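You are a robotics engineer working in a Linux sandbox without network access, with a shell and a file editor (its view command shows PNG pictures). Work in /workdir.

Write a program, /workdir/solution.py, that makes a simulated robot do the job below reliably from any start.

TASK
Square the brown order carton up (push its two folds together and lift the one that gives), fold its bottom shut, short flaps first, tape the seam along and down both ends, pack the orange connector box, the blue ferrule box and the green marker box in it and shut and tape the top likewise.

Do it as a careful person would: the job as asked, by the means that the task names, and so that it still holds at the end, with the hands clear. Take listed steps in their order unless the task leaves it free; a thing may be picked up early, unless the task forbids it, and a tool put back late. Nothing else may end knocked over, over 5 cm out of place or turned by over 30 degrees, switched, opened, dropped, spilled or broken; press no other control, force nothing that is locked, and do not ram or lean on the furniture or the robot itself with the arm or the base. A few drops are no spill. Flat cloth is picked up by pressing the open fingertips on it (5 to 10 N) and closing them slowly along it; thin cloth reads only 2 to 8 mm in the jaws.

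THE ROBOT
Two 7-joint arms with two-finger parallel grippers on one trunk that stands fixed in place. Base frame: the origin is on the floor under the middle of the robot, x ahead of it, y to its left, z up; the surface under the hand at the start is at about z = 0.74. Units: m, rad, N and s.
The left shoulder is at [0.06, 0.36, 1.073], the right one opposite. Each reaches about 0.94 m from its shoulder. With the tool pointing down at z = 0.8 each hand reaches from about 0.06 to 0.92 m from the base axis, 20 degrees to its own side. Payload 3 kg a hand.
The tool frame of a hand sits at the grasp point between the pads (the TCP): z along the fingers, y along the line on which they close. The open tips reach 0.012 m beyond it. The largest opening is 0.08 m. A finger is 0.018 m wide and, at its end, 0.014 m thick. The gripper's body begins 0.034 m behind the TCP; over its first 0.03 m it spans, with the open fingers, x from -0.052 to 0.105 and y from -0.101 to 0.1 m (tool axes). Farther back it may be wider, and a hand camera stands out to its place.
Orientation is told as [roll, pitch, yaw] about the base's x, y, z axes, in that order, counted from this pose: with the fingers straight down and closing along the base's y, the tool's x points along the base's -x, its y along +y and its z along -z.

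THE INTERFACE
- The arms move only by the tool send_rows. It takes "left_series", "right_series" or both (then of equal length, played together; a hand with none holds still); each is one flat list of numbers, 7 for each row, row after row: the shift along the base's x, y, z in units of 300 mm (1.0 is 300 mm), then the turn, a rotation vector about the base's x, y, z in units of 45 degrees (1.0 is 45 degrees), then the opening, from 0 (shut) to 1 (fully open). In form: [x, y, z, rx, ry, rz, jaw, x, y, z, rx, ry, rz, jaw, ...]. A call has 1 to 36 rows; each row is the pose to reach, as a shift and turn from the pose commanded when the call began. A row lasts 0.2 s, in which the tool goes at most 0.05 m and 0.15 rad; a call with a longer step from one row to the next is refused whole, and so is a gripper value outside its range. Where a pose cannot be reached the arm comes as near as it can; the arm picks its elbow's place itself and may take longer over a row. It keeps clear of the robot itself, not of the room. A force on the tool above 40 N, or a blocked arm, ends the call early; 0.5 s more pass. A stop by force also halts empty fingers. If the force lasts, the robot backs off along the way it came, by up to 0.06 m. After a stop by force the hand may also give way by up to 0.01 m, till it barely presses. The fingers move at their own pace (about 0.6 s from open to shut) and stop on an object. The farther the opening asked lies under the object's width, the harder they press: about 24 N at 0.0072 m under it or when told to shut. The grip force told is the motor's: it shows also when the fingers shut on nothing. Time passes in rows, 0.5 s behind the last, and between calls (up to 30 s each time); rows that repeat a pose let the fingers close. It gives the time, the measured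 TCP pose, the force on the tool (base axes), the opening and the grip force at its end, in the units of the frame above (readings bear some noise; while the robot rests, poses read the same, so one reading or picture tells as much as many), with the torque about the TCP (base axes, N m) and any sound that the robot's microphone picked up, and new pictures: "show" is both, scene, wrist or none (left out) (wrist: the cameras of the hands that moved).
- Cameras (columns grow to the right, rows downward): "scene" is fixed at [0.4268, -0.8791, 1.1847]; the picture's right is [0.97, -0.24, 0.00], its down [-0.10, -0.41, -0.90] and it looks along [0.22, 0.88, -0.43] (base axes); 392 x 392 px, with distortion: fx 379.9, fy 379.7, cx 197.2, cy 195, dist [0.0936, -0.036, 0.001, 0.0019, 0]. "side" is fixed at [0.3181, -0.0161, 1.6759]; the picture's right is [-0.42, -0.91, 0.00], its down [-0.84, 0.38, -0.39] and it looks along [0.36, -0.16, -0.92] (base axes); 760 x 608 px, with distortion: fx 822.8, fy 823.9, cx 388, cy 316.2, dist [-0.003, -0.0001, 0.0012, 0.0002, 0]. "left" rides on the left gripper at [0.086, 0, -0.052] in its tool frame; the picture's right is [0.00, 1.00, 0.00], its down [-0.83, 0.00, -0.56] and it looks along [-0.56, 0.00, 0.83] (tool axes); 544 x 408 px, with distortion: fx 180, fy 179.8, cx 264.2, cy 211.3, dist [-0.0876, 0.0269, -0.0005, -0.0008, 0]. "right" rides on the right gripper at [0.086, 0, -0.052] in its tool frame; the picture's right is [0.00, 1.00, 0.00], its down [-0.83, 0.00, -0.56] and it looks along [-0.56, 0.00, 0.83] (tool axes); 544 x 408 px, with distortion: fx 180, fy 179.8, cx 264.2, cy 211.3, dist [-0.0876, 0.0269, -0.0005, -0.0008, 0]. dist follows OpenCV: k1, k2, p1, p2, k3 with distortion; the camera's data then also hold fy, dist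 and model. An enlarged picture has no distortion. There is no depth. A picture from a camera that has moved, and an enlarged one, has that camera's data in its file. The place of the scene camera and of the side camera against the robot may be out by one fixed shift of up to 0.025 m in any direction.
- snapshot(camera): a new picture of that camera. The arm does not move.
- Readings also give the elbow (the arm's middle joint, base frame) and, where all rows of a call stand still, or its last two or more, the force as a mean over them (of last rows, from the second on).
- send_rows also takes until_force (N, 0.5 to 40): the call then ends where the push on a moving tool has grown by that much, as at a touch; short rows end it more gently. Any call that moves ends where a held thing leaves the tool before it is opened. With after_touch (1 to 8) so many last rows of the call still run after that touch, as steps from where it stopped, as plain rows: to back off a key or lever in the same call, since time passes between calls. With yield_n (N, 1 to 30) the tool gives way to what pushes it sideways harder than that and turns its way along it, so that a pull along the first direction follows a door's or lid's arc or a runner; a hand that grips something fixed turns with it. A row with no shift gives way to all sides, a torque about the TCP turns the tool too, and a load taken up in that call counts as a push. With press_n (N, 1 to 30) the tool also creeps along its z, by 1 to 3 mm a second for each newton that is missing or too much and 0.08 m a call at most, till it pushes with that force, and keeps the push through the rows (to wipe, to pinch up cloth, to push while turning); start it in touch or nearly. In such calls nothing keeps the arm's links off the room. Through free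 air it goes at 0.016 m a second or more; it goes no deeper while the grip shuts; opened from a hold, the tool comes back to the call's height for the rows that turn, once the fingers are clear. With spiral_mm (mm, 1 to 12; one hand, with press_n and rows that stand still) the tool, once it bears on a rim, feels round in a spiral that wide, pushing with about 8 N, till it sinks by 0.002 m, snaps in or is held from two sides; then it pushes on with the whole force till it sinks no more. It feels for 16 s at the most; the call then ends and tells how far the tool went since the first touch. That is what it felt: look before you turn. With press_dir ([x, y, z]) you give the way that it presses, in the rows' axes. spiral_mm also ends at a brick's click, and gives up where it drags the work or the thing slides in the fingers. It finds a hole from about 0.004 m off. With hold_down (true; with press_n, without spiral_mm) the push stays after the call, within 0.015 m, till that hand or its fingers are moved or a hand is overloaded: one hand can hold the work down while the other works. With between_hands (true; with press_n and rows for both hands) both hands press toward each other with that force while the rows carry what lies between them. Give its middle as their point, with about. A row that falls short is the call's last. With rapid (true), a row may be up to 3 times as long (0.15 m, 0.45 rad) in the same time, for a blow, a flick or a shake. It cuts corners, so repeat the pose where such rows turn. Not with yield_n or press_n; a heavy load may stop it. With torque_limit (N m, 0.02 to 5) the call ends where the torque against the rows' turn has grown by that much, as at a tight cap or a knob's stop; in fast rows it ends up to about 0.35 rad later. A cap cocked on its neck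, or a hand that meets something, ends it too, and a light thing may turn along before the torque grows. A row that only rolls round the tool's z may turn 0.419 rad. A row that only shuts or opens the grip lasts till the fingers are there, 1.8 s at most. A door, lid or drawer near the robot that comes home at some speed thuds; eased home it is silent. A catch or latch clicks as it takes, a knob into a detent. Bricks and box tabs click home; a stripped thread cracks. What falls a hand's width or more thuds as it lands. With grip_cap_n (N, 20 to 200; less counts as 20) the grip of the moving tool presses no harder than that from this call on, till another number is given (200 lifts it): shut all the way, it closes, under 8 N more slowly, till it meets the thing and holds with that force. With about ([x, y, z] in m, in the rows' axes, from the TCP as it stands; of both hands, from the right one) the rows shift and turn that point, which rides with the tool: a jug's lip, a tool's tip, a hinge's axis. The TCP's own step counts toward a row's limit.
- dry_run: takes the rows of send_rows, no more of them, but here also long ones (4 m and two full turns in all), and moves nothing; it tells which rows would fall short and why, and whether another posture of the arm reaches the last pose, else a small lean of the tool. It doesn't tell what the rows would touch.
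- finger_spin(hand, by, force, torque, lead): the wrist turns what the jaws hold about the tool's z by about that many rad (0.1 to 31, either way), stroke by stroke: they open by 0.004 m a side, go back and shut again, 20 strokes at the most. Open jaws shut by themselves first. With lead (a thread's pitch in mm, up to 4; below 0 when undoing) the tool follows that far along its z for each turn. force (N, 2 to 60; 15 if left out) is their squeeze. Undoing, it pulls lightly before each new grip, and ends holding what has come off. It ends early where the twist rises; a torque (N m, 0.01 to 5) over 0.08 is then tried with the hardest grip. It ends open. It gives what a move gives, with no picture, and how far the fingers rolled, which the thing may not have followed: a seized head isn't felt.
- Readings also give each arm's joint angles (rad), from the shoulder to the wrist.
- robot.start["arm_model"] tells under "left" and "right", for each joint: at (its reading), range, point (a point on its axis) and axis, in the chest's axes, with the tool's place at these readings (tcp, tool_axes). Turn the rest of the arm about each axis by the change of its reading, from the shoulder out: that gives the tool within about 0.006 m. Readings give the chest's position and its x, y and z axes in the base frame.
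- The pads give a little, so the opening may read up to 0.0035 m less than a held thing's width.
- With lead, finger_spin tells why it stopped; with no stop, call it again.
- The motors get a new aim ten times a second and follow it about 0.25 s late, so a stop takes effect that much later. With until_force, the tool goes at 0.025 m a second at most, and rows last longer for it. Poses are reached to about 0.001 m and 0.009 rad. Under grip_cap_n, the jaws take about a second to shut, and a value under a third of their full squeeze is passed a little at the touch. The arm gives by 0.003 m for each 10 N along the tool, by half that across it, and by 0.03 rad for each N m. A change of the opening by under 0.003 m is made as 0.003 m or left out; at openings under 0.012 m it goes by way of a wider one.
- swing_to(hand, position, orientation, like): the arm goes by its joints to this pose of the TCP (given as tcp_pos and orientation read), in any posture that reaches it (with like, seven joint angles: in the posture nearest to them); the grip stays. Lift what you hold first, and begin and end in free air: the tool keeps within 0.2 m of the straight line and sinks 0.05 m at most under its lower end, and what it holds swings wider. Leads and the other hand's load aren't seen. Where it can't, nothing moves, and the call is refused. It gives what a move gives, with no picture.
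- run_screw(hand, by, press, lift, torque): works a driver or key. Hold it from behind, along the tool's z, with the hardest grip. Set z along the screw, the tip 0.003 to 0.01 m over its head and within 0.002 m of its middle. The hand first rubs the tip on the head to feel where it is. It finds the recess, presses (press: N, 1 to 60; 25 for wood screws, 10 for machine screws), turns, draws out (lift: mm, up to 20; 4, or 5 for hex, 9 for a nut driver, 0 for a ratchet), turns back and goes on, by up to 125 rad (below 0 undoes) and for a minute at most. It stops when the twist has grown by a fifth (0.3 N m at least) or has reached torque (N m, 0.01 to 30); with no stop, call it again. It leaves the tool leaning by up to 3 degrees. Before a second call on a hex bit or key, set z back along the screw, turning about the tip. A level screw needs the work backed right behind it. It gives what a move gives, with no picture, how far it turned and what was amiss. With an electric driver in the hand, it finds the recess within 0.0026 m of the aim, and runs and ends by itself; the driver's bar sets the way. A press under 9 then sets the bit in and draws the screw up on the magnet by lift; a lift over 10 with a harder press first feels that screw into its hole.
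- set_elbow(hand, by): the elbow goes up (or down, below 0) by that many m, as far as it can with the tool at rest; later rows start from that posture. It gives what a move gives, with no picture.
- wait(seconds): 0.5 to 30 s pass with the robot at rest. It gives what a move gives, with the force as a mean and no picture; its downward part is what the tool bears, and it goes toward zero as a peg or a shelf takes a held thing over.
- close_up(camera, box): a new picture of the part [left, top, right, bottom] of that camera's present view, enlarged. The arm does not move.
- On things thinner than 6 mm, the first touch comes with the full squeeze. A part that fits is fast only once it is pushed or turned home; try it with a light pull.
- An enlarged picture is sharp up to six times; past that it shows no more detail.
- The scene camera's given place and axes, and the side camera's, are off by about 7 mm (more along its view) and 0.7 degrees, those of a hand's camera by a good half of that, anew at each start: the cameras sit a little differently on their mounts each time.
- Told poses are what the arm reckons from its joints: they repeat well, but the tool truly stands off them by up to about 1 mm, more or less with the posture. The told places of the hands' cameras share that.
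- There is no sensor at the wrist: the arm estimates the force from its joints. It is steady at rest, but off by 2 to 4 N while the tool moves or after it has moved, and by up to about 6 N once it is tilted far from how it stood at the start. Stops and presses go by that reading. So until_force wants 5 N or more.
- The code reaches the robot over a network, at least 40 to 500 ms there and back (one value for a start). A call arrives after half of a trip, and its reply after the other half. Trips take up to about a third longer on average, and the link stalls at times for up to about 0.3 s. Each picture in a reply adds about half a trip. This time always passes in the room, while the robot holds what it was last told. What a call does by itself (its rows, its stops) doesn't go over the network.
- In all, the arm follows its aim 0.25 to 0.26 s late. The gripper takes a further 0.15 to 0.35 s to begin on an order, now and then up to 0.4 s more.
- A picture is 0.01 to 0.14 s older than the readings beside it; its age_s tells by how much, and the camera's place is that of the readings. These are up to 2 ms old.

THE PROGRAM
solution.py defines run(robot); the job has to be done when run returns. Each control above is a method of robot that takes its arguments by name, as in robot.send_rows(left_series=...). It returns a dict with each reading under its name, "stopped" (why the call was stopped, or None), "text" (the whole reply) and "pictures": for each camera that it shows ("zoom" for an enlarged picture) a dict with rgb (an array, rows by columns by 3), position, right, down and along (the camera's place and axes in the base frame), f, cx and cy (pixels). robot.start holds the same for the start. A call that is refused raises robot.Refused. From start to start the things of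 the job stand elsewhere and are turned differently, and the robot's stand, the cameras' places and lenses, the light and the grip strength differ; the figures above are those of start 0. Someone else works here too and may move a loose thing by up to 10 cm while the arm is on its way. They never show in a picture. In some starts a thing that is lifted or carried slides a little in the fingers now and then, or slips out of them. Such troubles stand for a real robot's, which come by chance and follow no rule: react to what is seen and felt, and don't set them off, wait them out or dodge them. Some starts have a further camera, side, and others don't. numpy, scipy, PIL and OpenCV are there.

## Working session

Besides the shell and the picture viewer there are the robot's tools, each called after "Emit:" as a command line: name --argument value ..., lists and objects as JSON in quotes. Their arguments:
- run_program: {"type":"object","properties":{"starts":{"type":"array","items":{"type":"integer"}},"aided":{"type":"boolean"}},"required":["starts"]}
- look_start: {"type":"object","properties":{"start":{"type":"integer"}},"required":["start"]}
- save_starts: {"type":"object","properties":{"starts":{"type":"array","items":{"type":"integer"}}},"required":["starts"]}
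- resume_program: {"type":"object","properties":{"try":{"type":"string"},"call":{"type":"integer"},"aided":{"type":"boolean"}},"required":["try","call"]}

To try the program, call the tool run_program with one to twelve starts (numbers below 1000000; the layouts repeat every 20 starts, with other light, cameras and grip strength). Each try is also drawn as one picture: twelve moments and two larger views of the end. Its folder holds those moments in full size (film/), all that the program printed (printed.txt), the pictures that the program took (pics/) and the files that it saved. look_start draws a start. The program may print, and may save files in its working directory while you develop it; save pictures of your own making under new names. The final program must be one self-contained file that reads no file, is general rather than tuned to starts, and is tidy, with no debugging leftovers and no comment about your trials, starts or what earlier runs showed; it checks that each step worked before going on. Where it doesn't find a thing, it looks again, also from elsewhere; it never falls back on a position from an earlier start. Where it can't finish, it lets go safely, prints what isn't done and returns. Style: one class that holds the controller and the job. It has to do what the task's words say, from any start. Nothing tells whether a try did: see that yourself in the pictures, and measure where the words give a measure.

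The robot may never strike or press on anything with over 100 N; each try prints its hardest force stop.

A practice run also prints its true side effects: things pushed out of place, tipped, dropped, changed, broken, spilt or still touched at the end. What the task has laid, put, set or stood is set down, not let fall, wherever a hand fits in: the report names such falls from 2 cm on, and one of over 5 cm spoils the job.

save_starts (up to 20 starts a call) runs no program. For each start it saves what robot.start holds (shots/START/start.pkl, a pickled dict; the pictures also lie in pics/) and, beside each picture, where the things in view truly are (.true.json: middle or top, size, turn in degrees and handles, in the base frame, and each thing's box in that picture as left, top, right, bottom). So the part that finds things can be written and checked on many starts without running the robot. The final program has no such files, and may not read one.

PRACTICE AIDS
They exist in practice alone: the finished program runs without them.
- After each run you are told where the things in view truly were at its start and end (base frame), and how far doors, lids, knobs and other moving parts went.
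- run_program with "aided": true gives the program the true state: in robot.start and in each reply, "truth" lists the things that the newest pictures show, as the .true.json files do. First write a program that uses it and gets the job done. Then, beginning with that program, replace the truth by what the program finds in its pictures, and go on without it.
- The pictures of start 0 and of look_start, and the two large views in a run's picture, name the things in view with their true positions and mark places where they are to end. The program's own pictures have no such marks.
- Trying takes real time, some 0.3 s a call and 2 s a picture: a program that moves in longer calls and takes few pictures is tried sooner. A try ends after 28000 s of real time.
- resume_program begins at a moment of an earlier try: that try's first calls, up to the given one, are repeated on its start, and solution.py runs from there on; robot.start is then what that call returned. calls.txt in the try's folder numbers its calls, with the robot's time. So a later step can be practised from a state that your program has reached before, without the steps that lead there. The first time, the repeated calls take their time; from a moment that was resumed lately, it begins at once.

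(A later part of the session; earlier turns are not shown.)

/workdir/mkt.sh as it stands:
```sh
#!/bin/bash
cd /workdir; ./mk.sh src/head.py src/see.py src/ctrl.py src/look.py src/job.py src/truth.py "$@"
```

View /workdir/v.png

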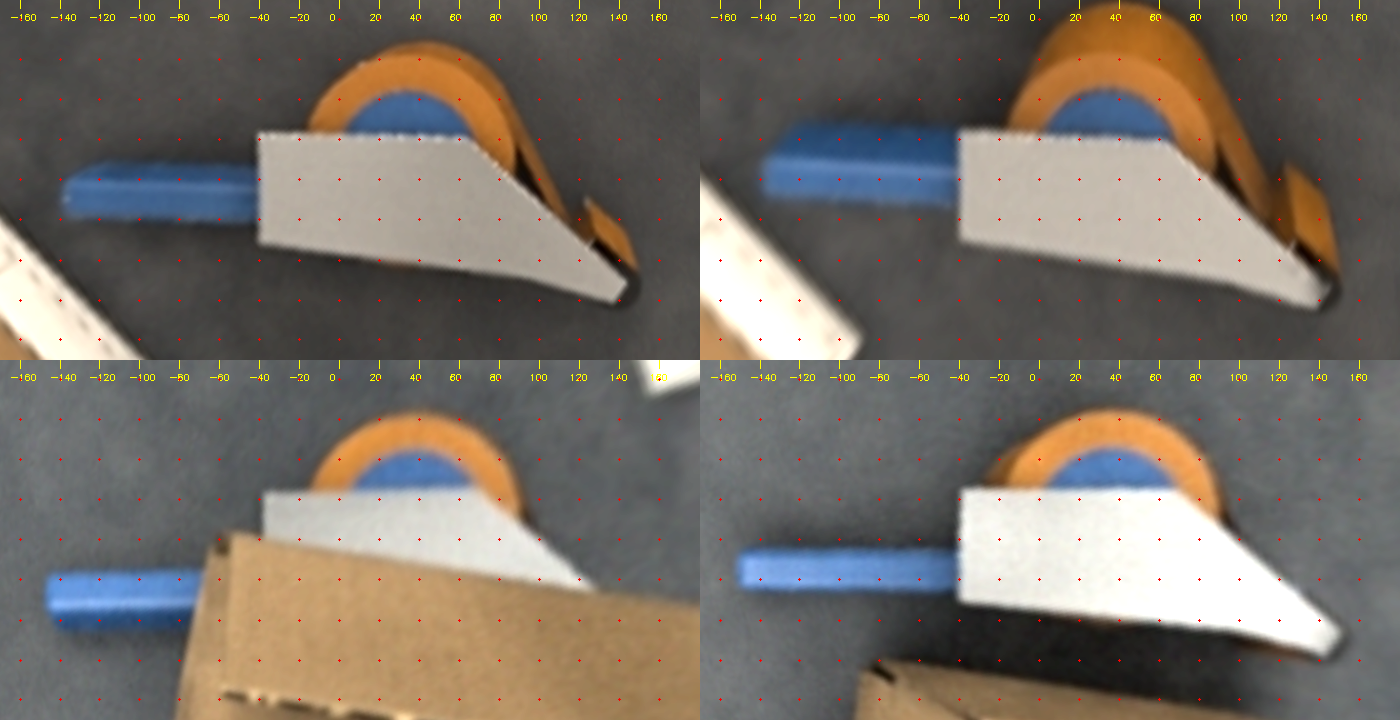

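```bash
cd /workdir; ./mkt.sh; python dev/mock.py 17 2>&1 | tail -3
```

```text
tape_down left elbow 0.155 L17 #211 row 1 [-0.1 1.1 0.5 1.1 -0.1 1.7 -2.6]
shift left margin 0.081 L17 #221 row 0 [ 0.2 -0.8 0.1 3. 0. 0.8 0.2] [0.37 0.28 1.01]
tape_down right elbow 0.160 L17 #251 row 4 [ 2.4 -1.3 -1.5 2.5 1.6 0.2 -0.2]
```

Emit:
run_program --starts '[100,101,102,103,104,105,106,107,108,109,110,111]'

```text
start 100: the program ran to its end; ended at 198 s after 83 calls; force stops 1, the hardest at 44 N; side effects: none; picture: runs/050_start100/film.png
truly, at the start (base frame, m): brown order carton middle [0.609, -0.174, 0.742], turned -64.0 degrees; orange connector box middle [0.516, 0.024, 0.76], turned -54.0 degrees; brown order carton inside top [0.569, -0.194, 0.823], turned -64.0 degrees; blue ferrule box middle [0.559, 0.158, 0.758], turned -9.0 degrees; green marker box middle [0.681, 0.165, 0.756], turned 85.0 degrees; brown order carton back bottom flap middle [0.598, -0.358, 0.751], turned to 0.0 degrees (shut 90.0, open 0.0); brown order carton back wall middle [0.68, -0.318, 0.751], turned to 178.0 degrees (shut 90.0, open 0.0); brown order carton front bottom flap middle [0.527, -0.215, 0.742], turned to 0.0 degrees (shut 90.0, open 0.0); brown order carton left bottom flap middle [0.517, -0.186, 0.748], turned to 0.0 degrees (shut 90.0, open 0.0); brown order carton left wall middle [0.595, -0.147, 0.748], turned to 2.0 degrees (shut 90.0, open 0.0); brown order carton back top flap middle [0.762, -0.277, 0.751], turned to 0.0 degrees (shut 90.0, open 0.0); brown order carton front top flap middle [0.691, -0.134, 0.742], turned to 0.0 degrees (shut 90.0, open 0.0); brown order carton left top flap middle [0.674, -0.109, 0.748], turned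 to 0.0 degrees (shut 90.0, open 0.0); blue tape gun middle [0.522, -0.615, 0.769], turned 23.0 degrees; carton leaflet middle [0.91, -0.111, 0.873], turned -72.0 degrees
truly, at the end (base frame, m): brown order carton middle [0.483, 0.157, 0.871], turned -149.0 degrees; orange connector box middle [0.64, 0.327, 0.76], turned -90.0 degrees; brown order carton inside top [0.525, 0.087, 0.916], turned -149.0 degrees; blue ferrule box middle [0.72, 0.324, 0.758], turned -90.0 degrees; green marker box middle [0.8, 0.326, 0.756], turned 90.0 degrees; brown order carton left bottom flap middle [0.583, 0.124, 0.919], turned to 88.9 degrees (shut 90.0, open 0.0); brown order carton back bottom flap middle [0.545, 0.042, 0.947], turned to 52.9 degrees (shut 90.0, open 0.0); brown order carton front bottom flap middle [0.5, 0.129, 0.947], turned to 53.0 degrees (shut 90.0, open 0.0); brown order carton left wall middle [0.618, 0.143, 0.871], turned to 87.6 degrees (shut 90.0, open 0.0); brown order carton back wall middle [0.562, 0.014, 0.871], turned to 92.4 degrees (shut 90.0, open 0.0); brown order carton right bottom flap middle [0.462, 0.047, 0.919], turned to 88.9 degrees (shut 90.0, open 0.0); brown order carton left top flap middle [0.618, 0.143, 0.784], turned to -0.0 degrees (shut 90.0, open 0.0); brown order carton right wall middle [0.427, 0.028, 0.871], turned to 87.6 degrees (shut 90.0, open 0.0); brown order carton back top flap middle [0.561, 0.015, 0.78], turned to 1.4 degrees (shut 90.0, open 0.0); blue tape gun middle [0.526, -0.616, 0.769], turned 23.0 degrees; brown order carton front top flap middle [0.483, 0.157, 0.78], turned to -0.4 degrees (shut 90.0, open 0.0)
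truly, parts that move: brown order carton back bottom flap turns from 90 (shut) to 0 (open) degrees: 0 at the start, -0.2 to 90.3 on the way, 52.9 at the end; brown order carton back wall turns from 90 (shut) to 0 (open) degrees: 178 at the start, 90.4 to 178 on the way, 92.4 at the end; brown order carton front bottom flap turns from 90 (shut) to 0 (open) degrees: 0 at the start, -0.2 to 90.3 on the way, 53 at the end; brown order carton left bottom flap turns from 90 (shut) to 0 (open) degrees: 0 at the start, 0 to 167.1 on the way, 88.9 at the end; brown order carton left wall turns from 90 (shut) to 0 (open) degrees: 2 at the start, 2 to 89.6 on the way, 87.6 at the end; brown order carton back top flap turns from 90 (shut) to 0 (open) degrees: 0 at the start, -1.2 to 3 on the way, 1.4 at the end; brown order carton front top flap turns from 90 (shut) to 0 (open) degrees: 0 at the start, -0.6 to 1.9 on the way, -0.4 at the end; brown order carton left top flap turns from 90 (shut) to 0 (open) degrees: 0 at the start, 0 to 0 on the way, -0 at the end

start 101: the program ran to its end; ended at 656 s after 261 calls; force stops 0; side effects: none; picture: runs/050_start101/film.png
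truly, at the start (base frame, m): brown order carton middle [0.449, -0.208, 0.742], turned -78.0 degrees; orange connector box middle [0.398, -0.019, 0.76], turned -126.0 degrees; brown order carton inside top [0.406, -0.218, 0.823], turned -78.0 degrees; blue ferrule box middle [0.451, 0.182, 0.758], turned -149.0 degrees; green marker box middle [0.678, 0.03, 0.756], turned 113.0 degrees; brown order carton back top flap middle [0.573, -0.344, 0.751], turned to 0.0 degrees (shut 90.0, open 0.0); brown order carton right top flap middle [0.576, -0.374, 0.745], turned to -0.0 degrees (shut 90.0, open 0.0); brown order carton back wall middle [0.484, -0.364, 0.751], turned to 178.0 degrees (shut 90.0, open 0.0); brown order carton right wall middle [0.491, -0.394, 0.745], turned to 2.0 degrees (shut 90.0, open 0.0); carton leaflet middle [0.806, -0.382, 0.873], turned -87.0 degrees; brown order carton back bottom flap middle [0.395, -0.384, 0.751], turned to 0.0 degrees (shut 90.0, open 0.0); brown order carton right bottom flap middle [0.405, -0.412, 0.745], turned to -0.0 degrees (shut 90.0, open 0.0); blue tape gun middle [0.521, -0.609, 0.769], turned 32.0 degrees; brown order carton front top flap middle [0.539, -0.188, 0.742], turned to 0.0 degrees (shut 90.0, open 0.0); brown order carton left top flap middle [0.528, -0.16, 0.748], turned to 0.0 degrees (shut 90.0, open 0.0); brown order carton left wall middle [0.443, -0.178, 0.748], turned to 2.0 degrees (shut 90.0, open 0.0)
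truly, at the end (base frame, m): brown order carton middle [0.483, 0.204, 0.792], turned 12.0 degrees; orange connector box middle [0.5, 0.116, 0.765], turned 103.0 degrees; brown order carton inside top [0.5, 0.124, 0.748], turned 12.0 degrees; blue ferrule box middle [0.564, 0.131, 0.765], turned 103.0 degrees; green marker box middle [0.43, 0.102, 0.763], turned -77.0 degrees; brown order carton front top flap middle [0.492, 0.164, 0.843], turned to 90.2 degrees (shut 90.0, open 0.0); brown order carton left top flap middle [0.434, 0.111, 0.839], turned to 89.9 degrees (shut 90.0, open 0.0); brown order carton back top flap middle [0.516, 0.085, 0.843], turned to 90.2 degrees (shut 90.0, open 0.0); brown order carton left wall middle [0.394, 0.1, 0.792], turned to 87.6 degrees (shut 90.0, open 0.0); brown order carton back wall middle [0.524, 0.045, 0.792], turned to 92.4 degrees (shut 90.0, open 0.0); brown order carton left bottom flap middle [0.434, 0.111, 0.745], turned to 89.7 degrees (shut 90.0, open 0.0); brown order carton front bottom flap middle [0.492, 0.164, 0.742], turned to 90.0 degrees (shut 90.0, open 0.0); brown order carton back bottom flap middle [0.516, 0.085, 0.742], turned to 90.0 degrees (shut 90.0, open 0.0)
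truly, parts that move: brown order carton back top flap turns from 90 (shut) to 0 (open) degrees: 0 at the start, -44.3 to 90.3 on the way, 90.2 at the end; brown order carton right top flap turns from 90 (shut) to 0 (open) degrees: -0 at the start, -43 to 103.7 on the way, 89.9 at the end; brown order carton back wall turns from 90 (shut) to 0 (open) degrees: 178 at the start, 90.3 to 178 on the way, 92.4 at the end; brown order carton right wall turns from 90 (shut) to 0 (open) degrees: 2 at the start, 2 to 89.6 on the way, 87.6 at the end; brown order carton back bottom flap turns from 90 (shut) to 0 (open) degrees: 0 at the start, 0 to 90.3 on the way, 90 at the end; brown order carton right bottom flap turns from 90 (shut) to 0 (open) degrees: -0 at the start, -0 to 164.5 on the way, 89.8 at the end; brown order carton front top flap turns from 90 (shut) to 0 (open) degrees: 0 at the start, -44.1 to 90.3 on the way, 90.2 at the end; brown order carton left top flap turns from 90 (shut) to 0 (open) degrees: 0 at the start, -46 to 103.3 on the way, 89.9 at the end

start 102: the program ran to its end; ended at 799 s after 294 calls; force stops 0; side effects: none; picture: runs/050_start102/film.png
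truly, at the start (base frame, m): brown order carton middle [0.401, -0.098, 0.742], turned -76.0 degrees; orange connector box middle [0.33, 0.131, 0.76], turned 107.0 degrees; brown order carton inside top [0.358, -0.108, 0.823], turned -76.0 degrees; blue ferrule box middle [0.473, 0.15, 0.758], turned -56.0 degrees; green marker box middle [0.671, 0.145, 0.756], turned -22.0 degrees; brown order carton back top flap middle [0.528, -0.231, 0.751], turned to 0.0 degrees (shut 90.0, open 0.0); brown order carton right top flap middle [0.531, -0.262, 0.745], turned to -0.0 degrees (shut 90.0, open 0.0); brown order carton back wall middle [0.439, -0.253, 0.751], turned to 178.0 degrees (shut 90.0, open 0.0); brown order carton right wall middle [0.447, -0.283, 0.745], turned to 2.0 degrees (shut 90.0, open 0.0); carton leaflet middle [0.756, -0.129, 0.873], turned -90.0 degrees; brown order carton back bottom flap middle [0.351, -0.275, 0.751], turned to 0.0 degrees (shut 90.0, open 0.0); brown order carton right bottom flap middle [0.362, -0.303, 0.745], turned to -0.0 degrees (shut 90.0, open 0.0); brown order carton front top flap middle [0.49, -0.076, 0.742], turned to 0.0 degrees (shut 90.0, open 0.0); brown order carton left top flap middle [0.479, -0.048, 0.748], turned to 0.0 degrees (shut 90.0, open 0.0); blue tape gun middle [0.545, -0.531, 0.769], turned 33.0 degrees; brown order carton left wall middle [0.394, -0.069, 0.748], turned to 2.0 degrees (shut 90.0, open 0.0)
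truly, at the end (base frame, m): brown order carton middle [0.484, 0.203, 0.792], turned 12.0 degrees; orange connector box middle [0.503, 0.119, 0.763], turned -79.0 degrees; brown order carton inside top [0.5, 0.123, 0.748], turned 12.0 degrees; blue ferrule box middle [0.571, 0.135, 0.765], turned 101.0 degrees; green marker box middle [0.43, 0.107, 0.763], turned 98.0 degrees; brown order carton front top flap middle [0.492, 0.163, 0.843], turned to 90.1 degrees (shut 90.0, open 0.0); brown order carton left top flap middle [0.433, 0.111, 0.839], turned to 89.8 degrees (shut 90.0, open 0.0); brown order carton back top flap middle [0.515, 0.084, 0.843], turned to 90.1 degrees (shut 90.0, open 0.0); brown order carton left wall middle [0.394, 0.101, 0.792], turned to 87.7 degrees (shut 90.0, open 0.0); brown order carton back wall middle [0.523, 0.044, 0.792], turned to 92.3 degrees (shut 90.0, open 0.0); brown order carton left bottom flap middle [0.433, 0.111, 0.745], turned to 89.7 degrees (shut 90.0, open 0.0); brown order carton front bottom flap middle [0.492, 0.163, 0.742], turned to 90.0 degrees (shut 90.0, open 0.0); brown order carton back bottom flap middle [0.515, 0.084, 0.742], turned to 90.0 degrees (shut 90.0, open 0.0); carton leaflet middle [0.758, -0.13, 0.873], turned -91.0 degrees
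truly, parts that move: brown order carton back top flap turns from 90 (shut) to 0 (open) degrees: 0 at the start, -44.8 to 90.3 on the way, 90.1 at the end; brown order carton right top flap turns from 90 (shut) to 0 (open) degrees: -0 at the start, -42.8 to 102.8 on the way, 89.8 at the end; brown order carton back wall turns from 90 (shut) to 0 (open) degrees: 178 at the start, 89.9 to 178 on the way, 92.3 at the end; brown order carton right wall turns from 90 (shut) to 0 (open) degrees: 2 at the start, 2 to 90.1 on the way, 87.7 at the end; brown order carton back bottom flap turns from 90 (shut) to 0 (open) degrees: 0 at the start, -0.4 to 90.3 on the way, 90 at the end; brown order carton right bottom flap turns from 90 (shut) to 0 (open) degrees: -0 at the start, -0 to 165.3 on the way, 89.8 at the end; brown order carton front top flap turns from 90 (shut) to 0 (open) degrees: 0 at the start, -44.5 to 90.3 on the way, 90.1 at the end; brown order carton left top flap turns from 90 (shut) to 0 (open) degrees: 0 at the start, -42.9 to 102.6 on the way, 89.8 at the end

start 103: the program ran to its end; ended at 694 s after 303 calls; force stops 0; side effects: none; picture: runs/050_start103/film.png
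truly, at the start (base frame, m): brown order carton middle [0.379, -0.024, 0.742], turned -72.0 degrees; orange connector box middle [0.366, 0.286, 0.76], turned -137.0 degrees; brown order carton inside top [0.336, -0.038, 0.823], turned -72.0 degrees; blue ferrule box middle [0.354, 0.166, 0.758], turned -137.0 degrees; green marker box middle [0.596, 0.235, 0.756], turned 120.0 degrees; brown order carton back top flap middle [0.514, -0.149, 0.751], turned to 0.0 degrees (shut 90.0, open 0.0); carton leaflet middle [0.786, -0.177, 0.873], turned -101.0 degrees; brown order carton right top flap middle [0.519, -0.179, 0.745], turned to -0.0 degrees (shut 90.0, open 0.0); brown order carton back wall middle [0.427, -0.177, 0.751], turned to 178.0 degrees (shut 90.0, open 0.0); brown order carton right wall middle [0.436, -0.205, 0.745], turned to 2.0 degrees (shut 90.0, open 0.0); brown order carton front top flap middle [0.466, 0.003, 0.742], turned to 0.0 degrees (shut 90.0, open 0.0); brown order carton left top flap middle [0.453, 0.031, 0.748], turned to 0.0 degrees (shut 90.0, open 0.0); brown order carton back bottom flap middle [0.34, -0.204, 0.751], turned to 0.0 degrees (shut 90.0, open 0.0); brown order carton right bottom flap middle [0.353, -0.232, 0.745], turned to -0.0 degrees (shut 90.0, open 0.0); brown order carton left wall middle [0.37, 0.005, 0.748], turned to 2.0 degrees (shut 90.0, open 0.0); blue tape gun middle [0.45, -0.421, 0.769], turned 5.0 degrees
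truly, at the end (base frame, m): brown order carton middle [0.485, 0.203, 0.792], turned 12.0 degrees; orange connector box middle [0.503, 0.118, 0.763], turned 101.0 degrees; brown order carton inside top [0.501, 0.123, 0.748], turned 12.0 degrees; blue ferrule box middle [0.573, 0.135, 0.765], turned 101.0 degrees; green marker box middle [0.429, 0.105, 0.763], turned -78.0 degrees; brown order carton front top flap middle [0.493, 0.163, 0.843], turned to 90.1 degrees (shut 90.0, open 0.0); brown order carton left top flap middle [0.434, 0.11, 0.839], turned to 89.8 degrees (shut 90.0, open 0.0); brown order carton back top flap middle [0.516, 0.084, 0.843], turned to 90.1 degrees (shut 90.0, open 0.0); brown order carton left wall middle [0.395, 0.1, 0.792], turned to 87.7 degrees (shut 90.0, open 0.0); brown order carton back wall middle [0.524, 0.044, 0.792], turned to 92.3 degrees (shut 90.0, open 0.0); brown order carton left bottom flap middle [0.434, 0.11, 0.745], turned to 89.7 degrees (shut 90.0, open 0.0); brown order carton front bottom flap middle [0.493, 0.163, 0.742], turned to 90.0 degrees (shut 90.0, open 0.0); brown order carton back bottom flap middle [0.516, 0.084, 0.742], turned to 90.0 degrees (shut 90.0, open 0.0)
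truly, parts that move: brown order carton back top flap turns from 90 (shut) to 0 (open) degrees: 0 at the start, -44.7 to 90.3 on the way, 90.1 at the end; brown order carton right top flap turns from 90 (shut) to 0 (open) degrees: -0 at the start, -42.7 to 104.2 on the way, 89.8 at the end; brown order carton back wall turns from 90 (shut) to 0 (open) degrees: 178 at the start, 90 to 178 on the way, 92.3 at the end; brown order carton right wall turns from 90 (shut) to 0 (open) degrees: 2 at the start, 2 to 90 on the way, 87.7 at the end; brown order carton front top flap turns from 90 (shut) to 0 (open) degrees: 0 at the start, -44.4 to 90.3 on the way, 90.1 at the end; brown order carton left top flap turns from 90 (shut) to 0 (open) degrees: 0 at the start, -42.7 to 103 on the way, 89.8 at the end; brown order carton back bottom flap turns from 90 (shut) to 0 (open) degrees: 0 at the start, -0.3 to 90.3 on the way, 90 at the end; brown order carton right bottom flap turns from 90 (shut) to 0 (open) degrees: -0 at the start, -0 to 165.6 on the way, 89.8 at the end

start 104: the program ran to its end; ended at 635 s after 261 calls; force stops 0; side effects: none; picture: runs/050_start104/film.png
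truly, at the start (base frame, m): brown order carton middle [0.61, -0.179, 0.742], turned -79.0 degrees; orange connector box middle [0.464, 0.026, 0.76], turned 154.0 degrees; brown order carton inside top [0.567, -0.188, 0.823], turned -79.0 degrees; blue ferrule box middle [0.75, 0.095, 0.758], turned 93.0 degrees; green marker box middle [0.61, 0.067, 0.756], turned -43.0 degrees; brown order carton back bottom flap middle [0.552, -0.353, 0.751], turned to 0.0 degrees (shut 90.0, open 0.0); brown order carton back wall middle [0.641, -0.336, 0.751], turned to 178.0 degrees (shut 90.0, open 0.0); brown order carton front bottom flap middle [0.521, -0.197, 0.742], turned to 0.0 degrees (shut 90.0, open 0.0); brown order carton left bottom flap middle [0.519, -0.166, 0.748], turned to 0.0 degrees (shut 90.0, open 0.0); brown order carton left wall middle [0.605, -0.149, 0.748], turned to 2.0 degrees (shut 90.0, open 0.0); brown order carton back top flap middle [0.731, -0.318, 0.751], turned to 0.0 degrees (shut 90.0, open 0.0); brown order carton front top flap middle [0.7, -0.161, 0.742], turned to 0.0 degrees (shut 90.0, open 0.0); brown order carton left top flap middle [0.69, -0.132, 0.748], turned to 0.0 degrees (shut 90.0, open 0.0); blue tape gun middle [0.593, -0.562, 0.769], turned 22.0 degrees; carton leaflet middle [0.899, -0.306, 0.873], turned -97.0 degrees
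truly, at the end (base frame, m): brown order carton middle [0.482, 0.204, 0.792], turned 12.0 degrees; orange connector box middle [0.502, 0.12, 0.763], turned -77.0 degrees; brown order carton inside top [0.499, 0.124, 0.748], turned 12.0 degrees; blue ferrule box middle [0.569, 0.135, 0.765], turned -80.0 degrees; green marker box middle [0.43, 0.105, 0.763], turned 99.0 degrees; brown order carton left top flap middle [0.432, 0.111, 0.839], turned to 89.9 degrees (shut 90.0, open 0.0); brown order carton front top flap middle [0.49, 0.164, 0.843], turned to 90.1 degrees (shut 90.0, open 0.0); brown order carton back top flap middle [0.514, 0.085, 0.843], turned to 90.1 degrees (shut 90.0, open 0.0); brown order carton left wall middle [0.393, 0.1, 0.792], turned to 87.6 degrees (shut 90.0, open 0.0); brown order carton back wall middle [0.523, 0.045, 0.792], turned to 92.4 degrees (shut 90.0, open 0.0); brown order carton right top flap middle [0.572, 0.138, 0.839], turned to 89.9 degrees (shut 90.0, open 0.0); brown order carton left bottom flap middle [0.432, 0.111, 0.745], turned to 89.7 degrees (shut 90.0, open 0.0); brown order carton front bottom flap middle [0.49, 0.164, 0.742], turned to 90.0 degrees (shut 90.0, open 0.0); brown order carton back bottom flap middle [0.514, 0.085, 0.742], turned to 90.0 degrees (shut 90.0, open 0.0)
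truly, parts that move: brown order carton back bottom flap turns from 90 (shut) to 0 (open) degrees: 0 at the start, -0.1 to 90.4 on the way, 90 at the end; brown order carton back wall turns from 90 (shut) to 0 (open) degrees: 178 at the start, 89.5 to 178 on the way, 92.4 at the end; brown order carton front bottom flap turns from 90 (shut) to 0 (open) degrees: 0 at the start, -0.1 to 90.3 on the way, 90 at the end; brown order carton left bottom flap turns from 90 (shut) to 0 (open) degrees: 0 at the start, 0 to 166.5 on the way, 89.7 at the end; brown order carton left wall turns from 90 (shut) to 0 (open) degrees: 2 at the start, 2 to 90.5 on the way, 87.6 at the end; brown order carton back top flap turns from 90 (shut) to 0 (open) degrees: 0 at the start, -44.6 to 90.3 on the way, 90.1 at the end; brown order carton front top flap turns from 90 (shut) to 0 (open) degrees: 0 at the start, -44.7 to 90.3 on the way, 90.1 at the end; brown order carton left top flap turns from 90 (shut) to 0 (open) degrees: 0 at the start, -46.8 to 104 on the way, 89.9 at the end

start 105: the program ran to its end; ended at 727 s after 263 calls; force stops 0; side effects: none; picture: runs/050_start105/film.png
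truly, at the start (base frame, m): brown order carton middle [0.556, -0.112, 0.742], turned -116.0 degrees; orange connector box middle [0.453, 0.243, 0.76], turned -92.0 degrees; brown order carton inside top [0.516, -0.093, 0.823], turned -116.0 degrees; blue ferrule box middle [0.388, 0.042, 0.758], turned 10.0 degrees; green marker box middle [0.578, 0.152, 0.756], turned 123.0 degrees; brown order carton back top flap middle [0.569, -0.296, 0.751], turned to 0.0 degrees (shut 90.0, open 0.0); brown order carton front top flap middle [0.638, -0.152, 0.742], turned to 0.0 degrees (shut 90.0, open 0.0); brown order carton back wall middle [0.487, -0.256, 0.751], turned to 178.0 degrees (shut 90.0, open 0.0); brown order carton left top flap middle [0.648, -0.123, 0.748], turned to 0.0 degrees (shut 90.0, open 0.0); brown order carton left wall middle [0.569, -0.085, 0.748], turned to 2.0 degrees (shut 90.0, open 0.0); blue tape gun middle [0.615, -0.449, 0.769], turned 12.0 degrees; brown order carton back bottom flap middle [0.404, -0.217, 0.751], turned to 0.0 degrees (shut 90.0, open 0.0); brown order carton left bottom flap middle [0.49, -0.047, 0.748], turned to 0.0 degrees (shut 90.0, open 0.0); brown order carton right bottom flap middle [0.395, -0.246, 0.745], turned to -0.0 degrees (shut 90.0, open 0.0); brown order carton front bottom flap middle [0.474, -0.073, 0.742], turned to 0.0 degrees (shut 90.0, open 0.0); carton leaflet middle [0.921, -0.108, 0.873], turned -92.0 degrees
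truly, at the end (base frame, m): brown order carton middle [0.486, 0.199, 0.792], turned 12.0 degrees; orange connector box middle [0.505, 0.115, 0.763], turned 102.0 degrees; brown order carton inside top [0.503, 0.119, 0.748], turned 12.0 degrees; blue ferrule box middle [0.573, 0.131, 0.765], turned 102.0 degrees; green marker box middle [0.429, 0.098, 0.763], turned -78.0 degrees; brown order carton left top flap middle [0.436, 0.107, 0.839], turned to 89.9 degrees (shut 90.0, open 0.0); brown order carton front top flap middle [0.495, 0.159, 0.843], turned to 90.1 degrees (shut 90.0, open 0.0); brown order carton back top flap middle [0.518, 0.08, 0.843], turned to 90.1 degrees (shut 90.0, open 0.0); brown order carton left wall middle [0.397, 0.097, 0.792], turned to 87.6 degrees (shut 90.0, open 0.0); brown order carton back wall middle [0.527, 0.041, 0.792], turned to 92.4 degrees (shut 90.0, open 0.0); brown order carton left bottom flap middle [0.436, 0.107, 0.745], turned to 89.7 degrees (shut 90.0, open 0.0); brown order carton front bottom flap middle [0.495, 0.159, 0.742], turned to 90.0 degrees (shut 90.0, open 0.0); brown order carton back bottom flap middle [0.518, 0.08, 0.742], turned to 90.0 degrees (shut 90.0, open 0.0); brown order carton right wall middle [0.616, 0.143, 0.792], turned to 87.6 degrees (shut 90.0, open 0.0)
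truly, parts that move: brown order carton back top flap turns from 90 (shut) to 0 (open) degrees: 0 at the start, -44.2 to 90.3 on the way, 90.1 at the end; brown order carton front top flap turns from 90 (shut) to 0 (open) degrees: 0 at the start, -44.6 to 90.3 on the way, 90.1 at the end; brown order carton back wall turns from 90 (shut) to 0 (open) degrees: 178 at the start, 90.3 to 178 on the way, 92.4 at the end; brown order carton left top flap turns from 90 (shut) to 0 (open) degrees: 0 at the start, -42.5 to 103.6 on the way, 89.9 at the end; brown order carton left wall turns from 90 (shut) to 0 (open) degrees: 2 at the start, 2 to 89.7 on the way, 87.6 at the end; brown order carton back bottom flap turns from 90 (shut) to 0 (open) degrees: 0 at the start, -0.5 to 90.4 on the way, 90 at the end; brown order carton left bottom flap turns from 90 (shut) to 0 (open) degrees: 0 at the start, 0 to 168.4 on the way, 89.7 at the end; brown order carton right bottom flap turns from 90 (shut) to 0 (open) degrees: -0 at the start, -0 to 163.8 on the way, 89.8 at the end

start 106: the program ran to its end; ended at 724 s after 269 calls; force stops 0; side effects: none; picture: runs/050_start106/film.png
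truly, at the start (base frame, m): brown order carton middle [0.505, -0.016, 0.742], turned -87.0 degrees; orange connector box middle [0.522, 0.329, 0.76], turned -110.0 degrees; brown order carton inside top [0.461, -0.019, 0.823], turned -87.0 degrees; blue ferrule box middle [0.697, 0.145, 0.758], turned -54.0 degrees; green marker box middle [0.494, 0.196, 0.756], turned -126.0 degrees; brown order carton back wall middle [0.513, -0.176, 0.751], turned to 178.0 degrees (shut 90.0, open 0.0); brown order carton back top flap middle [0.604, -0.171, 0.751], turned to 0.0 degrees (shut 90.0, open 0.0); brown order carton back bottom flap middle [0.422, -0.181, 0.751], turned to 0.0 degrees (shut 90.0, open 0.0); brown order carton left wall middle [0.504, 0.014, 0.748], turned to 2.0 degrees (shut 90.0, open 0.0); brown order carton front top flap middle [0.596, -0.012, 0.742], turned to 0.0 degrees (shut 90.0, open 0.0); brown order carton front bottom flap middle [0.414, -0.021, 0.742], turned to 0.0 degrees (shut 90.0, open 0.0); brown order carton left top flap middle [0.591, 0.018, 0.748], turned to 0.0 degrees (shut 90.0, open 0.0); brown order carton left bottom flap middle [0.416, 0.009, 0.748], turned to 0.0 degrees (shut 90.0, open 0.0); blue tape gun middle [0.585, -0.375, 0.769], turned 28.0 degrees
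truly, at the end (base frame, m): brown order carton middle [0.485, 0.201, 0.792], turned 11.0 degrees; orange connector box middle [0.503, 0.115, 0.763], turned 102.0 degrees; brown order carton inside top [0.501, 0.12, 0.748], turned 11.0 degrees; blue ferrule box middle [0.57, 0.133, 0.765], turned 101.0 degrees; green marker box middle [0.426, 0.1, 0.763], turned 102.0 degrees; brown order carton left top flap middle [0.434, 0.108, 0.839], turned to 89.8 degrees (shut 90.0, open 0.0); brown order carton front top flap middle [0.493, 0.161, 0.843], turned to 90.1 degrees (shut 90.0, open 0.0); brown order carton back top flap middle [0.516, 0.081, 0.843], turned to 90.1 degrees (shut 90.0, open 0.0); brown order carton left wall middle [0.395, 0.099, 0.792], turned to 87.6 degrees (shut 90.0, open 0.0); brown order carton back wall middle [0.524, 0.042, 0.792], turned to 92.4 degrees (shut 90.0, open 0.0); brown order carton left bottom flap middle [0.434, 0.108, 0.745], turned to 89.7 degrees (shut 90.0, open 0.0); brown order carton front bottom flap middle [0.493, 0.161, 0.742], turned to 90.0 degrees (shut 90.0, open 0.0); brown order carton back bottom flap middle [0.516, 0.081, 0.742], turned to 90.0 degrees (shut 90.0, open 0.0); brown order carton right wall middle [0.614, 0.143, 0.792], turned to 87.6 degrees (shut 90.0, open 0.0)
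truly, parts that move: brown order carton back wall turns from 90 (shut) to 0 (open) degrees: 178 at the start, 90.4 to 178 on the way, 92.4 at the end; brown order carton back top flap turns from 90 (shut) to 0 (open) degrees: 0 at the start, -44 to 90.3 on the way, 90.1 at the end; brown order carton back bottom flap turns from 90 (shut) to 0 (open) degrees: 0 at the start, -0.5 to 90.3 on the way, 90 at the end; brown order carton left wall turns from 90 (shut) to 0 (open) degrees: 2 at the start, 2 to 89.6 on the way, 87.6 at the end; brown order carton front top flap turns from 90 (shut) to 0 (open) degrees: 0 at the start, -44.6 to 90.3 on the way, 90.1 at the end; brown order carton front bottom flap turns from 90 (shut) to 0 (open) degrees: 0 at the start, -0.6 to 90.3 on the way, 90 at the end; brown order carton left top flap turns from 90 (shut) to 0 (open) degrees: 0 at the start, -42.5 to 103.7 on the way, 89.8 at the end; brown order carton left bottom flap turns from 90 (shut) to 0 (open) degrees: 0 at the start, 0 to 167.3 on the way, 89.7 at the end

start 107: the program ran to its end; ended at 819 s after 306 calls; force stops 0; side effects: none; picture: runs/050_start107/film.png
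truly, at the start (base frame, m): brown order carton middle [0.477, -0.124, 0.742], turned -57.0 degrees; orange connector box middle [0.606, 0.073, 0.76], turned -15.0 degrees; brown order carton inside top [0.439, -0.148, 0.823], turned -57.0 degrees; blue ferrule box middle [0.514, 0.267, 0.758], turned 14.0 degrees; green marker box middle [0.65, 0.224, 0.756], turned 77.0 degrees; brown order carton back wall middle [0.562, -0.259, 0.751], turned to 178.0 degrees (shut 90.0, open 0.0); brown order carton right wall middle [0.579, -0.284, 0.745], turned to 2.0 degrees (shut 90.0, open 0.0); brown order carton back top flap middle [0.64, -0.209, 0.751], turned to 0.0 degrees (shut 90.0, open 0.0); brown order carton right top flap middle [0.652, -0.237, 0.745], turned to -0.0 degrees (shut 90.0, open 0.0); brown order carton back bottom flap middle [0.485, -0.308, 0.751], turned to 0.0 degrees (shut 90.0, open 0.0); brown order carton right bottom flap middle [0.505, -0.331, 0.745], turned to -0.0 degrees (shut 90.0, open 0.0); blue tape gun middle [0.634, -0.523, 0.769], turned 1.0 degrees; brown order carton left top flap middle [0.534, -0.051, 0.748], turned to 0.0 degrees (shut 90.0, open 0.0); brown order carton front top flap middle [0.554, -0.075, 0.742], turned to 0.0 degrees (shut 90.0, open 0.0); brown order carton left wall middle [0.46, -0.098, 0.748], turned to 2.0 degrees (shut 90.0, open 0.0); brown order carton front bottom flap middle [0.4, -0.173, 0.742], turned to 0.0 degrees (shut 90.0, open 0.0)
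truly, at the end (base frame, m): brown order carton middle [0.484, 0.202, 0.792], turned 12.0 degrees; orange connector box middle [0.502, 0.119, 0.765], turned 102.0 degrees; brown order carton inside top [0.5, 0.122, 0.748], turned 12.0 degrees; blue ferrule box middle [0.569, 0.134, 0.765], turned 102.0 degrees; green marker box middle [0.431, 0.104, 0.763], turned -80.0 degrees; brown order carton left top flap middle [0.433, 0.11, 0.839], turned to 89.8 degrees (shut 90.0, open 0.0); brown order carton front top flap middle [0.492, 0.162, 0.843], turned to 90.1 degrees (shut 90.0, open 0.0); brown order carton back top flap middle [0.515, 0.083, 0.843], turned to 90.1 degrees (shut 90.0, open 0.0); brown order carton left wall middle [0.394, 0.1, 0.792], turned to 87.6 degrees (shut 90.0, open 0.0); brown order carton back wall middle [0.523, 0.043, 0.792], turned to 92.4 degrees (shut 90.0, open 0.0); brown order carton left bottom flap middle [0.433, 0.11, 0.745], turned to 89.7 degrees (shut 90.0, open 0.0); brown order carton front bottom flap middle [0.492, 0.162, 0.742], turned to 90.0 degrees (shut 90.0, open 0.0); brown order carton back bottom flap middle [0.515, 0.083, 0.742], turned to 90.0 degrees (shut 90.0, open 0.0)
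truly, parts that move: brown order carton back wall turns from 90 (shut) to 0 (open) degrees: 178 at the start, 90 to 178 on the way, 92.4 at the end; brown order carton right wall turns from 90 (shut) to 0 (open) degrees: 2 at the start, 2 to 90 on the way, 87.6 at the end; brown order carton back top flap turns from 90 (shut) to 0 (open) degrees: 0 at the start, -44.5 to 90.3 on the way, 90.1 at the end; brown order carton right top flap turns from 90 (shut) to 0 (open) degrees: -0 at the start, -42.7 to 101.4 on the way, 89.8 at the end; brown order carton back bottom flap turns from 90 (shut) to 0 (open) degrees: 0 at the start, -0.4 to 90.5 on the way, 90 at the end; brown order carton right bottom flap turns from 90 (shut) to 0 (open) degrees: -0 at the start, -0 to 162.7 on the way, 89.8 at the end; brown order carton left top flap turns from 90 (shut) to 0 (open) degrees: 0 at the start, -43.9 to 103.6 on the way, 89.8 at the end; brown order carton front top flap turns from 90 (shut) to 0 (open) degrees: 0 at the start, -44.1 to 90.3 on the way, 90.1 at the end

start 108: the program ran to its end; ended at 666 s after 264 calls; force stops 0; side effects: none; picture: runs/050_start108/film.png
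truly, at the start (base frame, m): brown order carton middle [0.527, -0.145, 0.742], turned -107.0 degrees; orange connector box middle [0.487, 0.18, 0.76], turned -32.0 degrees; brown order carton inside top [0.485, -0.131, 0.823], turned -107.0 degrees; blue ferrule box middle [0.554, 0.081, 0.758], turned -3.0 degrees; green marker box middle [0.687, 0.091, 0.756], turned -10.0 degrees; brown order carton back wall middle [0.48, -0.297, 0.751], turned to 178.0 degrees (shut 90.0, open 0.0); brown order carton back bottom flap middle [0.392, -0.27, 0.751], turned to 0.0 degrees (shut 90.0, open 0.0); brown order carton back top flap middle [0.567, -0.324, 0.751], turned to 0.0 degrees (shut 90.0, open 0.0); brown order carton left wall middle [0.536, -0.116, 0.748], turned to 2.0 degrees (shut 90.0, open 0.0); brown order carton right bottom flap middle [0.387, -0.3, 0.745], turned to -0.0 degrees (shut 90.0, open 0.0); brown order carton front bottom flap middle [0.44, -0.117, 0.742], turned to 0.0 degrees (shut 90.0, open 0.0); brown order carton left bottom flap middle [0.453, -0.09, 0.748], turned to 0.0 degrees (shut 90.0, open 0.0); brown order carton front top flap middle [0.614, -0.172, 0.742], turned to 0.0 degrees (shut 90.0, open 0.0); brown order carton left top flap middle [0.62, -0.142, 0.748], turned to 0.0 degrees (shut 90.0, open 0.0); blue tape gun middle [0.611, -0.54, 0.769], turned 22.0 degrees
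truly, at the end (base frame, m): brown order carton middle [0.486, 0.203, 0.792], turned 11.0 degrees; orange connector box middle [0.504, 0.118, 0.765], turned 102.0 degrees; brown order carton inside top [0.502, 0.122, 0.748], turned 11.0 degrees; blue ferrule box middle [0.571, 0.133, 0.765], turned 101.0 degrees; green marker box middle [0.433, 0.103, 0.763], turned 102.0 degrees; brown order carton left top flap middle [0.435, 0.11, 0.839], turned to 89.8 degrees (shut 90.0, open 0.0); brown order carton front top flap middle [0.494, 0.163, 0.843], turned to 90.1 degrees (shut 90.0, open 0.0); brown order carton back top flap middle [0.517, 0.083, 0.843], turned to 90.1 degrees (shut 90.0, open 0.0); brown order carton left wall middle [0.396, 0.101, 0.792], turned to 87.6 degrees (shut 90.0, open 0.0); brown order carton back wall middle [0.525, 0.044, 0.792], turned to 92.4 degrees (shut 90.0, open 0.0); brown order carton right top flap middle [0.576, 0.136, 0.839], turned to 89.8 degrees (shut 90.0, open 0.0); brown order carton left bottom flap middle [0.435, 0.111, 0.745], turned to 89.7 degrees (shut 90.0, open 0.0); brown order carton front bottom flap middle [0.494, 0.163, 0.742], turned to 90.0 degrees (shut 90.0, open 0.0); brown order carton back bottom flap middle [0.517, 0.083, 0.742], turned to 90.0 degrees (shut 90.0, open 0.0); brown order carton right wall middle [0.615, 0.145, 0.792], turned to 87.6 degrees (shut 90.0, open 0.0)
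truly, parts that move: brown order carton back wall turns from 90 (shut) to 0 (open) degrees: 178 at the start, 89.8 to 178 on the way, 92.4 at the end; brown order carton back bottom flap turns from 90 (shut) to 0 (open) degrees: 0 at the start, -0.5 to 90.3 on the way, 90 at the end; brown order carton back top flap turns from 90 (shut) to 0 (open) degrees: 0 at the start, -44.8 to 90.3 on the way, 90.1 at the end; brown order carton left wall turns from 90 (shut) to 0 (open) degrees: 2 at the start, 2 to 90.3 on the way, 87.6 at the end; brown order carton right bottom flap turns from 90 (shut) to 0 (open) degrees: -0 at the start, -0 to 166.5 on the way, 89.8 at the end; brown order carton front bottom flap turns from 90 (shut) to 0 (open) degrees: 0 at the start, -0.6 to 90.3 on the way, 90 at the end; brown order carton left bottom flap turns from 90 (shut) to 0 (open) degrees: 0 at the start, 0 to 166.1 on the way, 89.7 at the end; brown order carton front top flap turns from 90 (shut) to 0 (open) degrees: 0 at the start, -44.2 to 90.3 on the way, 90.1 at the end

start 109: the program ran to its end; ended at 646 s after 266 calls; force stops 0; side effects: none; picture: runs/050_start109/film.png
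truly, at the start (base frame, m): brown order carton middle [0.442, -0.21, 0.742], turned -63.0 degrees; orange connector box middle [0.319, 0.002, 0.76], turned 57.0 degrees; brown order carton inside top [0.402, -0.23, 0.823], turned -63.0 degrees; blue ferrule box middle [0.42, -0.011, 0.758], turned 67.0 degrees; green marker box middle [0.567, 0.02, 0.756], turned 128.0 degrees; brown order carton back bottom flap middle [0.433, -0.394, 0.751], turned to 0.0 degrees (shut 90.0, open 0.0); brown order carton front bottom flap middle [0.36, -0.251, 0.742], turned to 0.0 degrees (shut 90.0, open 0.0); brown order carton back wall middle [0.514, -0.352, 0.751], turned to 178.0 degrees (shut 90.0, open 0.0); brown order carton right bottom flap middle [0.45, -0.419, 0.745], turned to -0.0 degrees (shut 90.0, open 0.0); brown order carton left bottom flap middle [0.35, -0.223, 0.748], turned to 0.0 degrees (shut 90.0, open 0.0); brown order carton left top flap middle [0.506, -0.143, 0.748], turned to 0.0 degrees (shut 90.0, open 0.0); brown order carton left wall middle [0.428, -0.183, 0.748], turned to 2.0 degrees (shut 90.0, open 0.0); brown order carton front top flap middle [0.523, -0.168, 0.742], turned to 0.0 degrees (shut 90.0, open 0.0); brown order carton back top flap middle [0.596, -0.311, 0.751], turned to 0.0 degrees (shut 90.0, open 0.0); blue tape gun middle [0.439, -0.593, 0.769], turned 17.0 degrees; carton leaflet middle [0.777, -0.247, 0.873], turned -83.0 degrees
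truly, at the end (base frame, m): brown order carton middle [0.485, 0.206, 0.792], turned 12.0 degrees; orange connector box middle [0.502, 0.122, 0.765], turned -77.0 degrees; blue ferrule box middle [0.567, 0.138, 0.765], turned -79.0 degrees; green marker box middle [0.426, 0.107, 0.763], turned -77.0 degrees; brown order carton front top flap middle [0.493, 0.166, 0.843], turned to 90.2 degrees (shut 90.0, open 0.0); brown order carton left top flap middle [0.434, 0.113, 0.839], turned to 89.9 degrees (shut 90.0, open 0.0); brown order carton back top flap middle [0.516, 0.087, 0.843], turned to 90.2 degrees (shut 90.0, open 0.0); brown order carton left wall middle [0.395, 0.103, 0.792], turned to 87.6 degrees (shut 90.0, open 0.0); brown order carton back wall middle [0.524, 0.047, 0.792], turned to 92.4 degrees (shut 90.0, open 0.0); brown order carton left bottom flap middle [0.434, 0.113, 0.745], turned to 89.7 degrees (shut 90.0, open 0.0); brown order carton front bottom flap middle [0.493, 0.166, 0.742], turned to 90.0 degrees (shut 90.0, open 0.0); brown order carton back bottom flap middle [0.516, 0.087, 0.742], turned to 90.0 degrees (shut 90.0, open 0.0)
truly, parts that move: brown order carton back bottom flap turns from 90 (shut) to 0 (open) degrees: 0 at the start, -0.2 to 90.3 on the way, 90 at the end; brown order carton front bottom flap turns from 90 (shut) to 0 (open) degrees: 0 at the start, -0.3 to 90.3 on the way, 90 at the end; brown order carton back wall turns from 90 (shut) to 0 (open) degrees: 178 at the start, 90.2 to 178 on the way, 92.4 at the end; brown order carton right bottom flap turns from 90 (shut) to 0 (open) degrees: -0 at the start, -0 to 163.8 on the way, 89.8 at the end; brown order carton left bottom flap turns from 90 (shut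) to 0 (open) degrees: 0 at the start, 0 to 167.8 on the way, 89.7 at the end; brown order carton left top flap turns from 90 (shut) to 0 (open) degrees: 0 at the start, -44.6 to 103.3 on the way, 89.9 at the end; brown order carton left wall turns from 90 (shut) to 0 (open) degrees: 2 at the start, 2 to 89.8 on the way, 87.6 at the end; brown order carton front top flap turns from 90 (shut) to 0 (open) degrees: 0 at the start, -44.2 to 90.3 on the way, 90.2 at the end

start 110: the program ran to its end; ended at 865 s after 381 calls; force stops 0; side effects: none; picture: runs/050_start110/film.png
truly, at the start (base frame, m): brown order carton middle [0.425, -0.161, 0.742], turned 8.0 degrees; orange connector box middle [0.448, 0.199, 0.76], turned 109.0 degrees; brown order carton inside top [0.431, -0.205, 0.823], turned 8.0 degrees; blue ferrule box middle [0.418, 0.07, 0.758], turned -64.0 degrees; green marker box middle [0.62, 0.143, 0.756], turned -21.0 degrees; brown order carton back top flap middle [0.571, -0.049, 0.751], turned to 0.0 degrees (shut 90.0, open 0.0); brown order carton back bottom flap middle [0.595, -0.23, 0.751], turned to 0.0 degrees (shut 90.0, open 0.0); brown order carton front top flap middle [0.412, -0.07, 0.742], turned to 0.0 degrees (shut 90.0, open 0.0); brown order carton left top flap middle [0.383, -0.078, 0.748], turned to 0.0 degrees (shut 90.0, open 0.0); brown order carton right bottom flap middle [0.625, -0.222, 0.745], turned to -0.0 degrees (shut 90.0, open 0.0); brown order carton front bottom flap middle [0.437, -0.251, 0.742], turned to 0.0 degrees (shut 90.0, open 0.0); brown order carton left bottom flap middle [0.407, -0.252, 0.748], turned to 0.0 degrees (shut 90.0, open 0.0); brown order carton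 back wall middle [0.583, -0.139, 0.751], turned to 178.0 degrees (shut 90.0, open 0.0); brown order carton left wall middle [0.395, -0.165, 0.748], turned to 2.0 degrees (shut 90.0, open 0.0); carton leaflet middle [0.857, -0.126, 0.873], turned -85.0 degrees; blue tape gun middle [0.417, -0.598, 0.769], turned 2.0 degrees
truly, at the end (base frame, m): brown order carton middle [0.49, 0.208, 0.792], turned 10.0 degrees; orange connector box middle [0.507, 0.125, 0.763], turned -79.0 degrees; brown order carton inside top [0.504, 0.128, 0.748], turned 10.0 degrees; blue ferrule box middle [0.577, 0.141, 0.765], turned 102.0 degrees; green marker box middle [0.431, 0.112, 0.763], turned 100.0 degrees; brown order carton front top flap middle [0.497, 0.168, 0.843], turned to 90.1 degrees (shut 90.0, open 0.0); brown order carton left top flap middle [0.437, 0.118, 0.839], turned to 89.8 degrees (shut 90.0, open 0.0); brown order carton back top flap middle [0.517, 0.088, 0.843], turned to 90.1 degrees (shut 90.0, open 0.0); brown order carton left wall middle [0.397, 0.109, 0.792], turned to 87.6 degrees (shut 90.0, open 0.0); brown order carton back wall middle [0.524, 0.048, 0.792], turned to 92.4 degrees (shut 90.0, open 0.0); brown order carton left bottom flap middle [0.437, 0.118, 0.745], turned to 89.7 degrees (shut 90.0, open 0.0); brown order carton front bottom flap middle [0.497, 0.168, 0.742], turned to 90.0 degrees (shut 90.0, open 0.0); brown order carton back bottom flap middle [0.517, 0.088, 0.742], turned to 90.0 degrees (shut 90.0, open 0.0)
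truly, parts that move: brown order carton back top flap turns from 90 (shut) to 0 (open) degrees: 0 at the start, -44.2 to 90.3 on the way, 90.1 at the end; brown order carton back bottom flap turns from 90 (shut) to 0 (open) degrees: 0 at the start, 0 to 90.4 on the way, 90 at the end; brown order carton front top flap turns from 90 (shut) to 0 (open) degrees: 0 at the start, -44.2 to 90.3 on the way, 90.1 at the end; brown order carton left top flap turns from 90 (shut) to 0 (open) degrees: 0 at the start, -43.4 to 102.5 on the way, 89.8 at the end; brown order carton right bottom flap turns from 90 (shut) to 0 (open) degrees: -0 at the start, -0.1 to 164.8 on the way, 89.8 at the end; brown order carton front bottom flap turns from 90 (shut) to 0 (open) degrees: 0 at the start, 0 to 90.4 on the way, 90 at the end; brown order carton left bottom flap turns from 90 (shut) to 0 (open) degrees: 0 at the start, 0 to 166.1 on the way, 89.7 at the end; brown order carton back wall turns from 90 (shut) to 0 (open) degrees: 178 at the start, 90.1 to 178 on the way, 92.4 at the end

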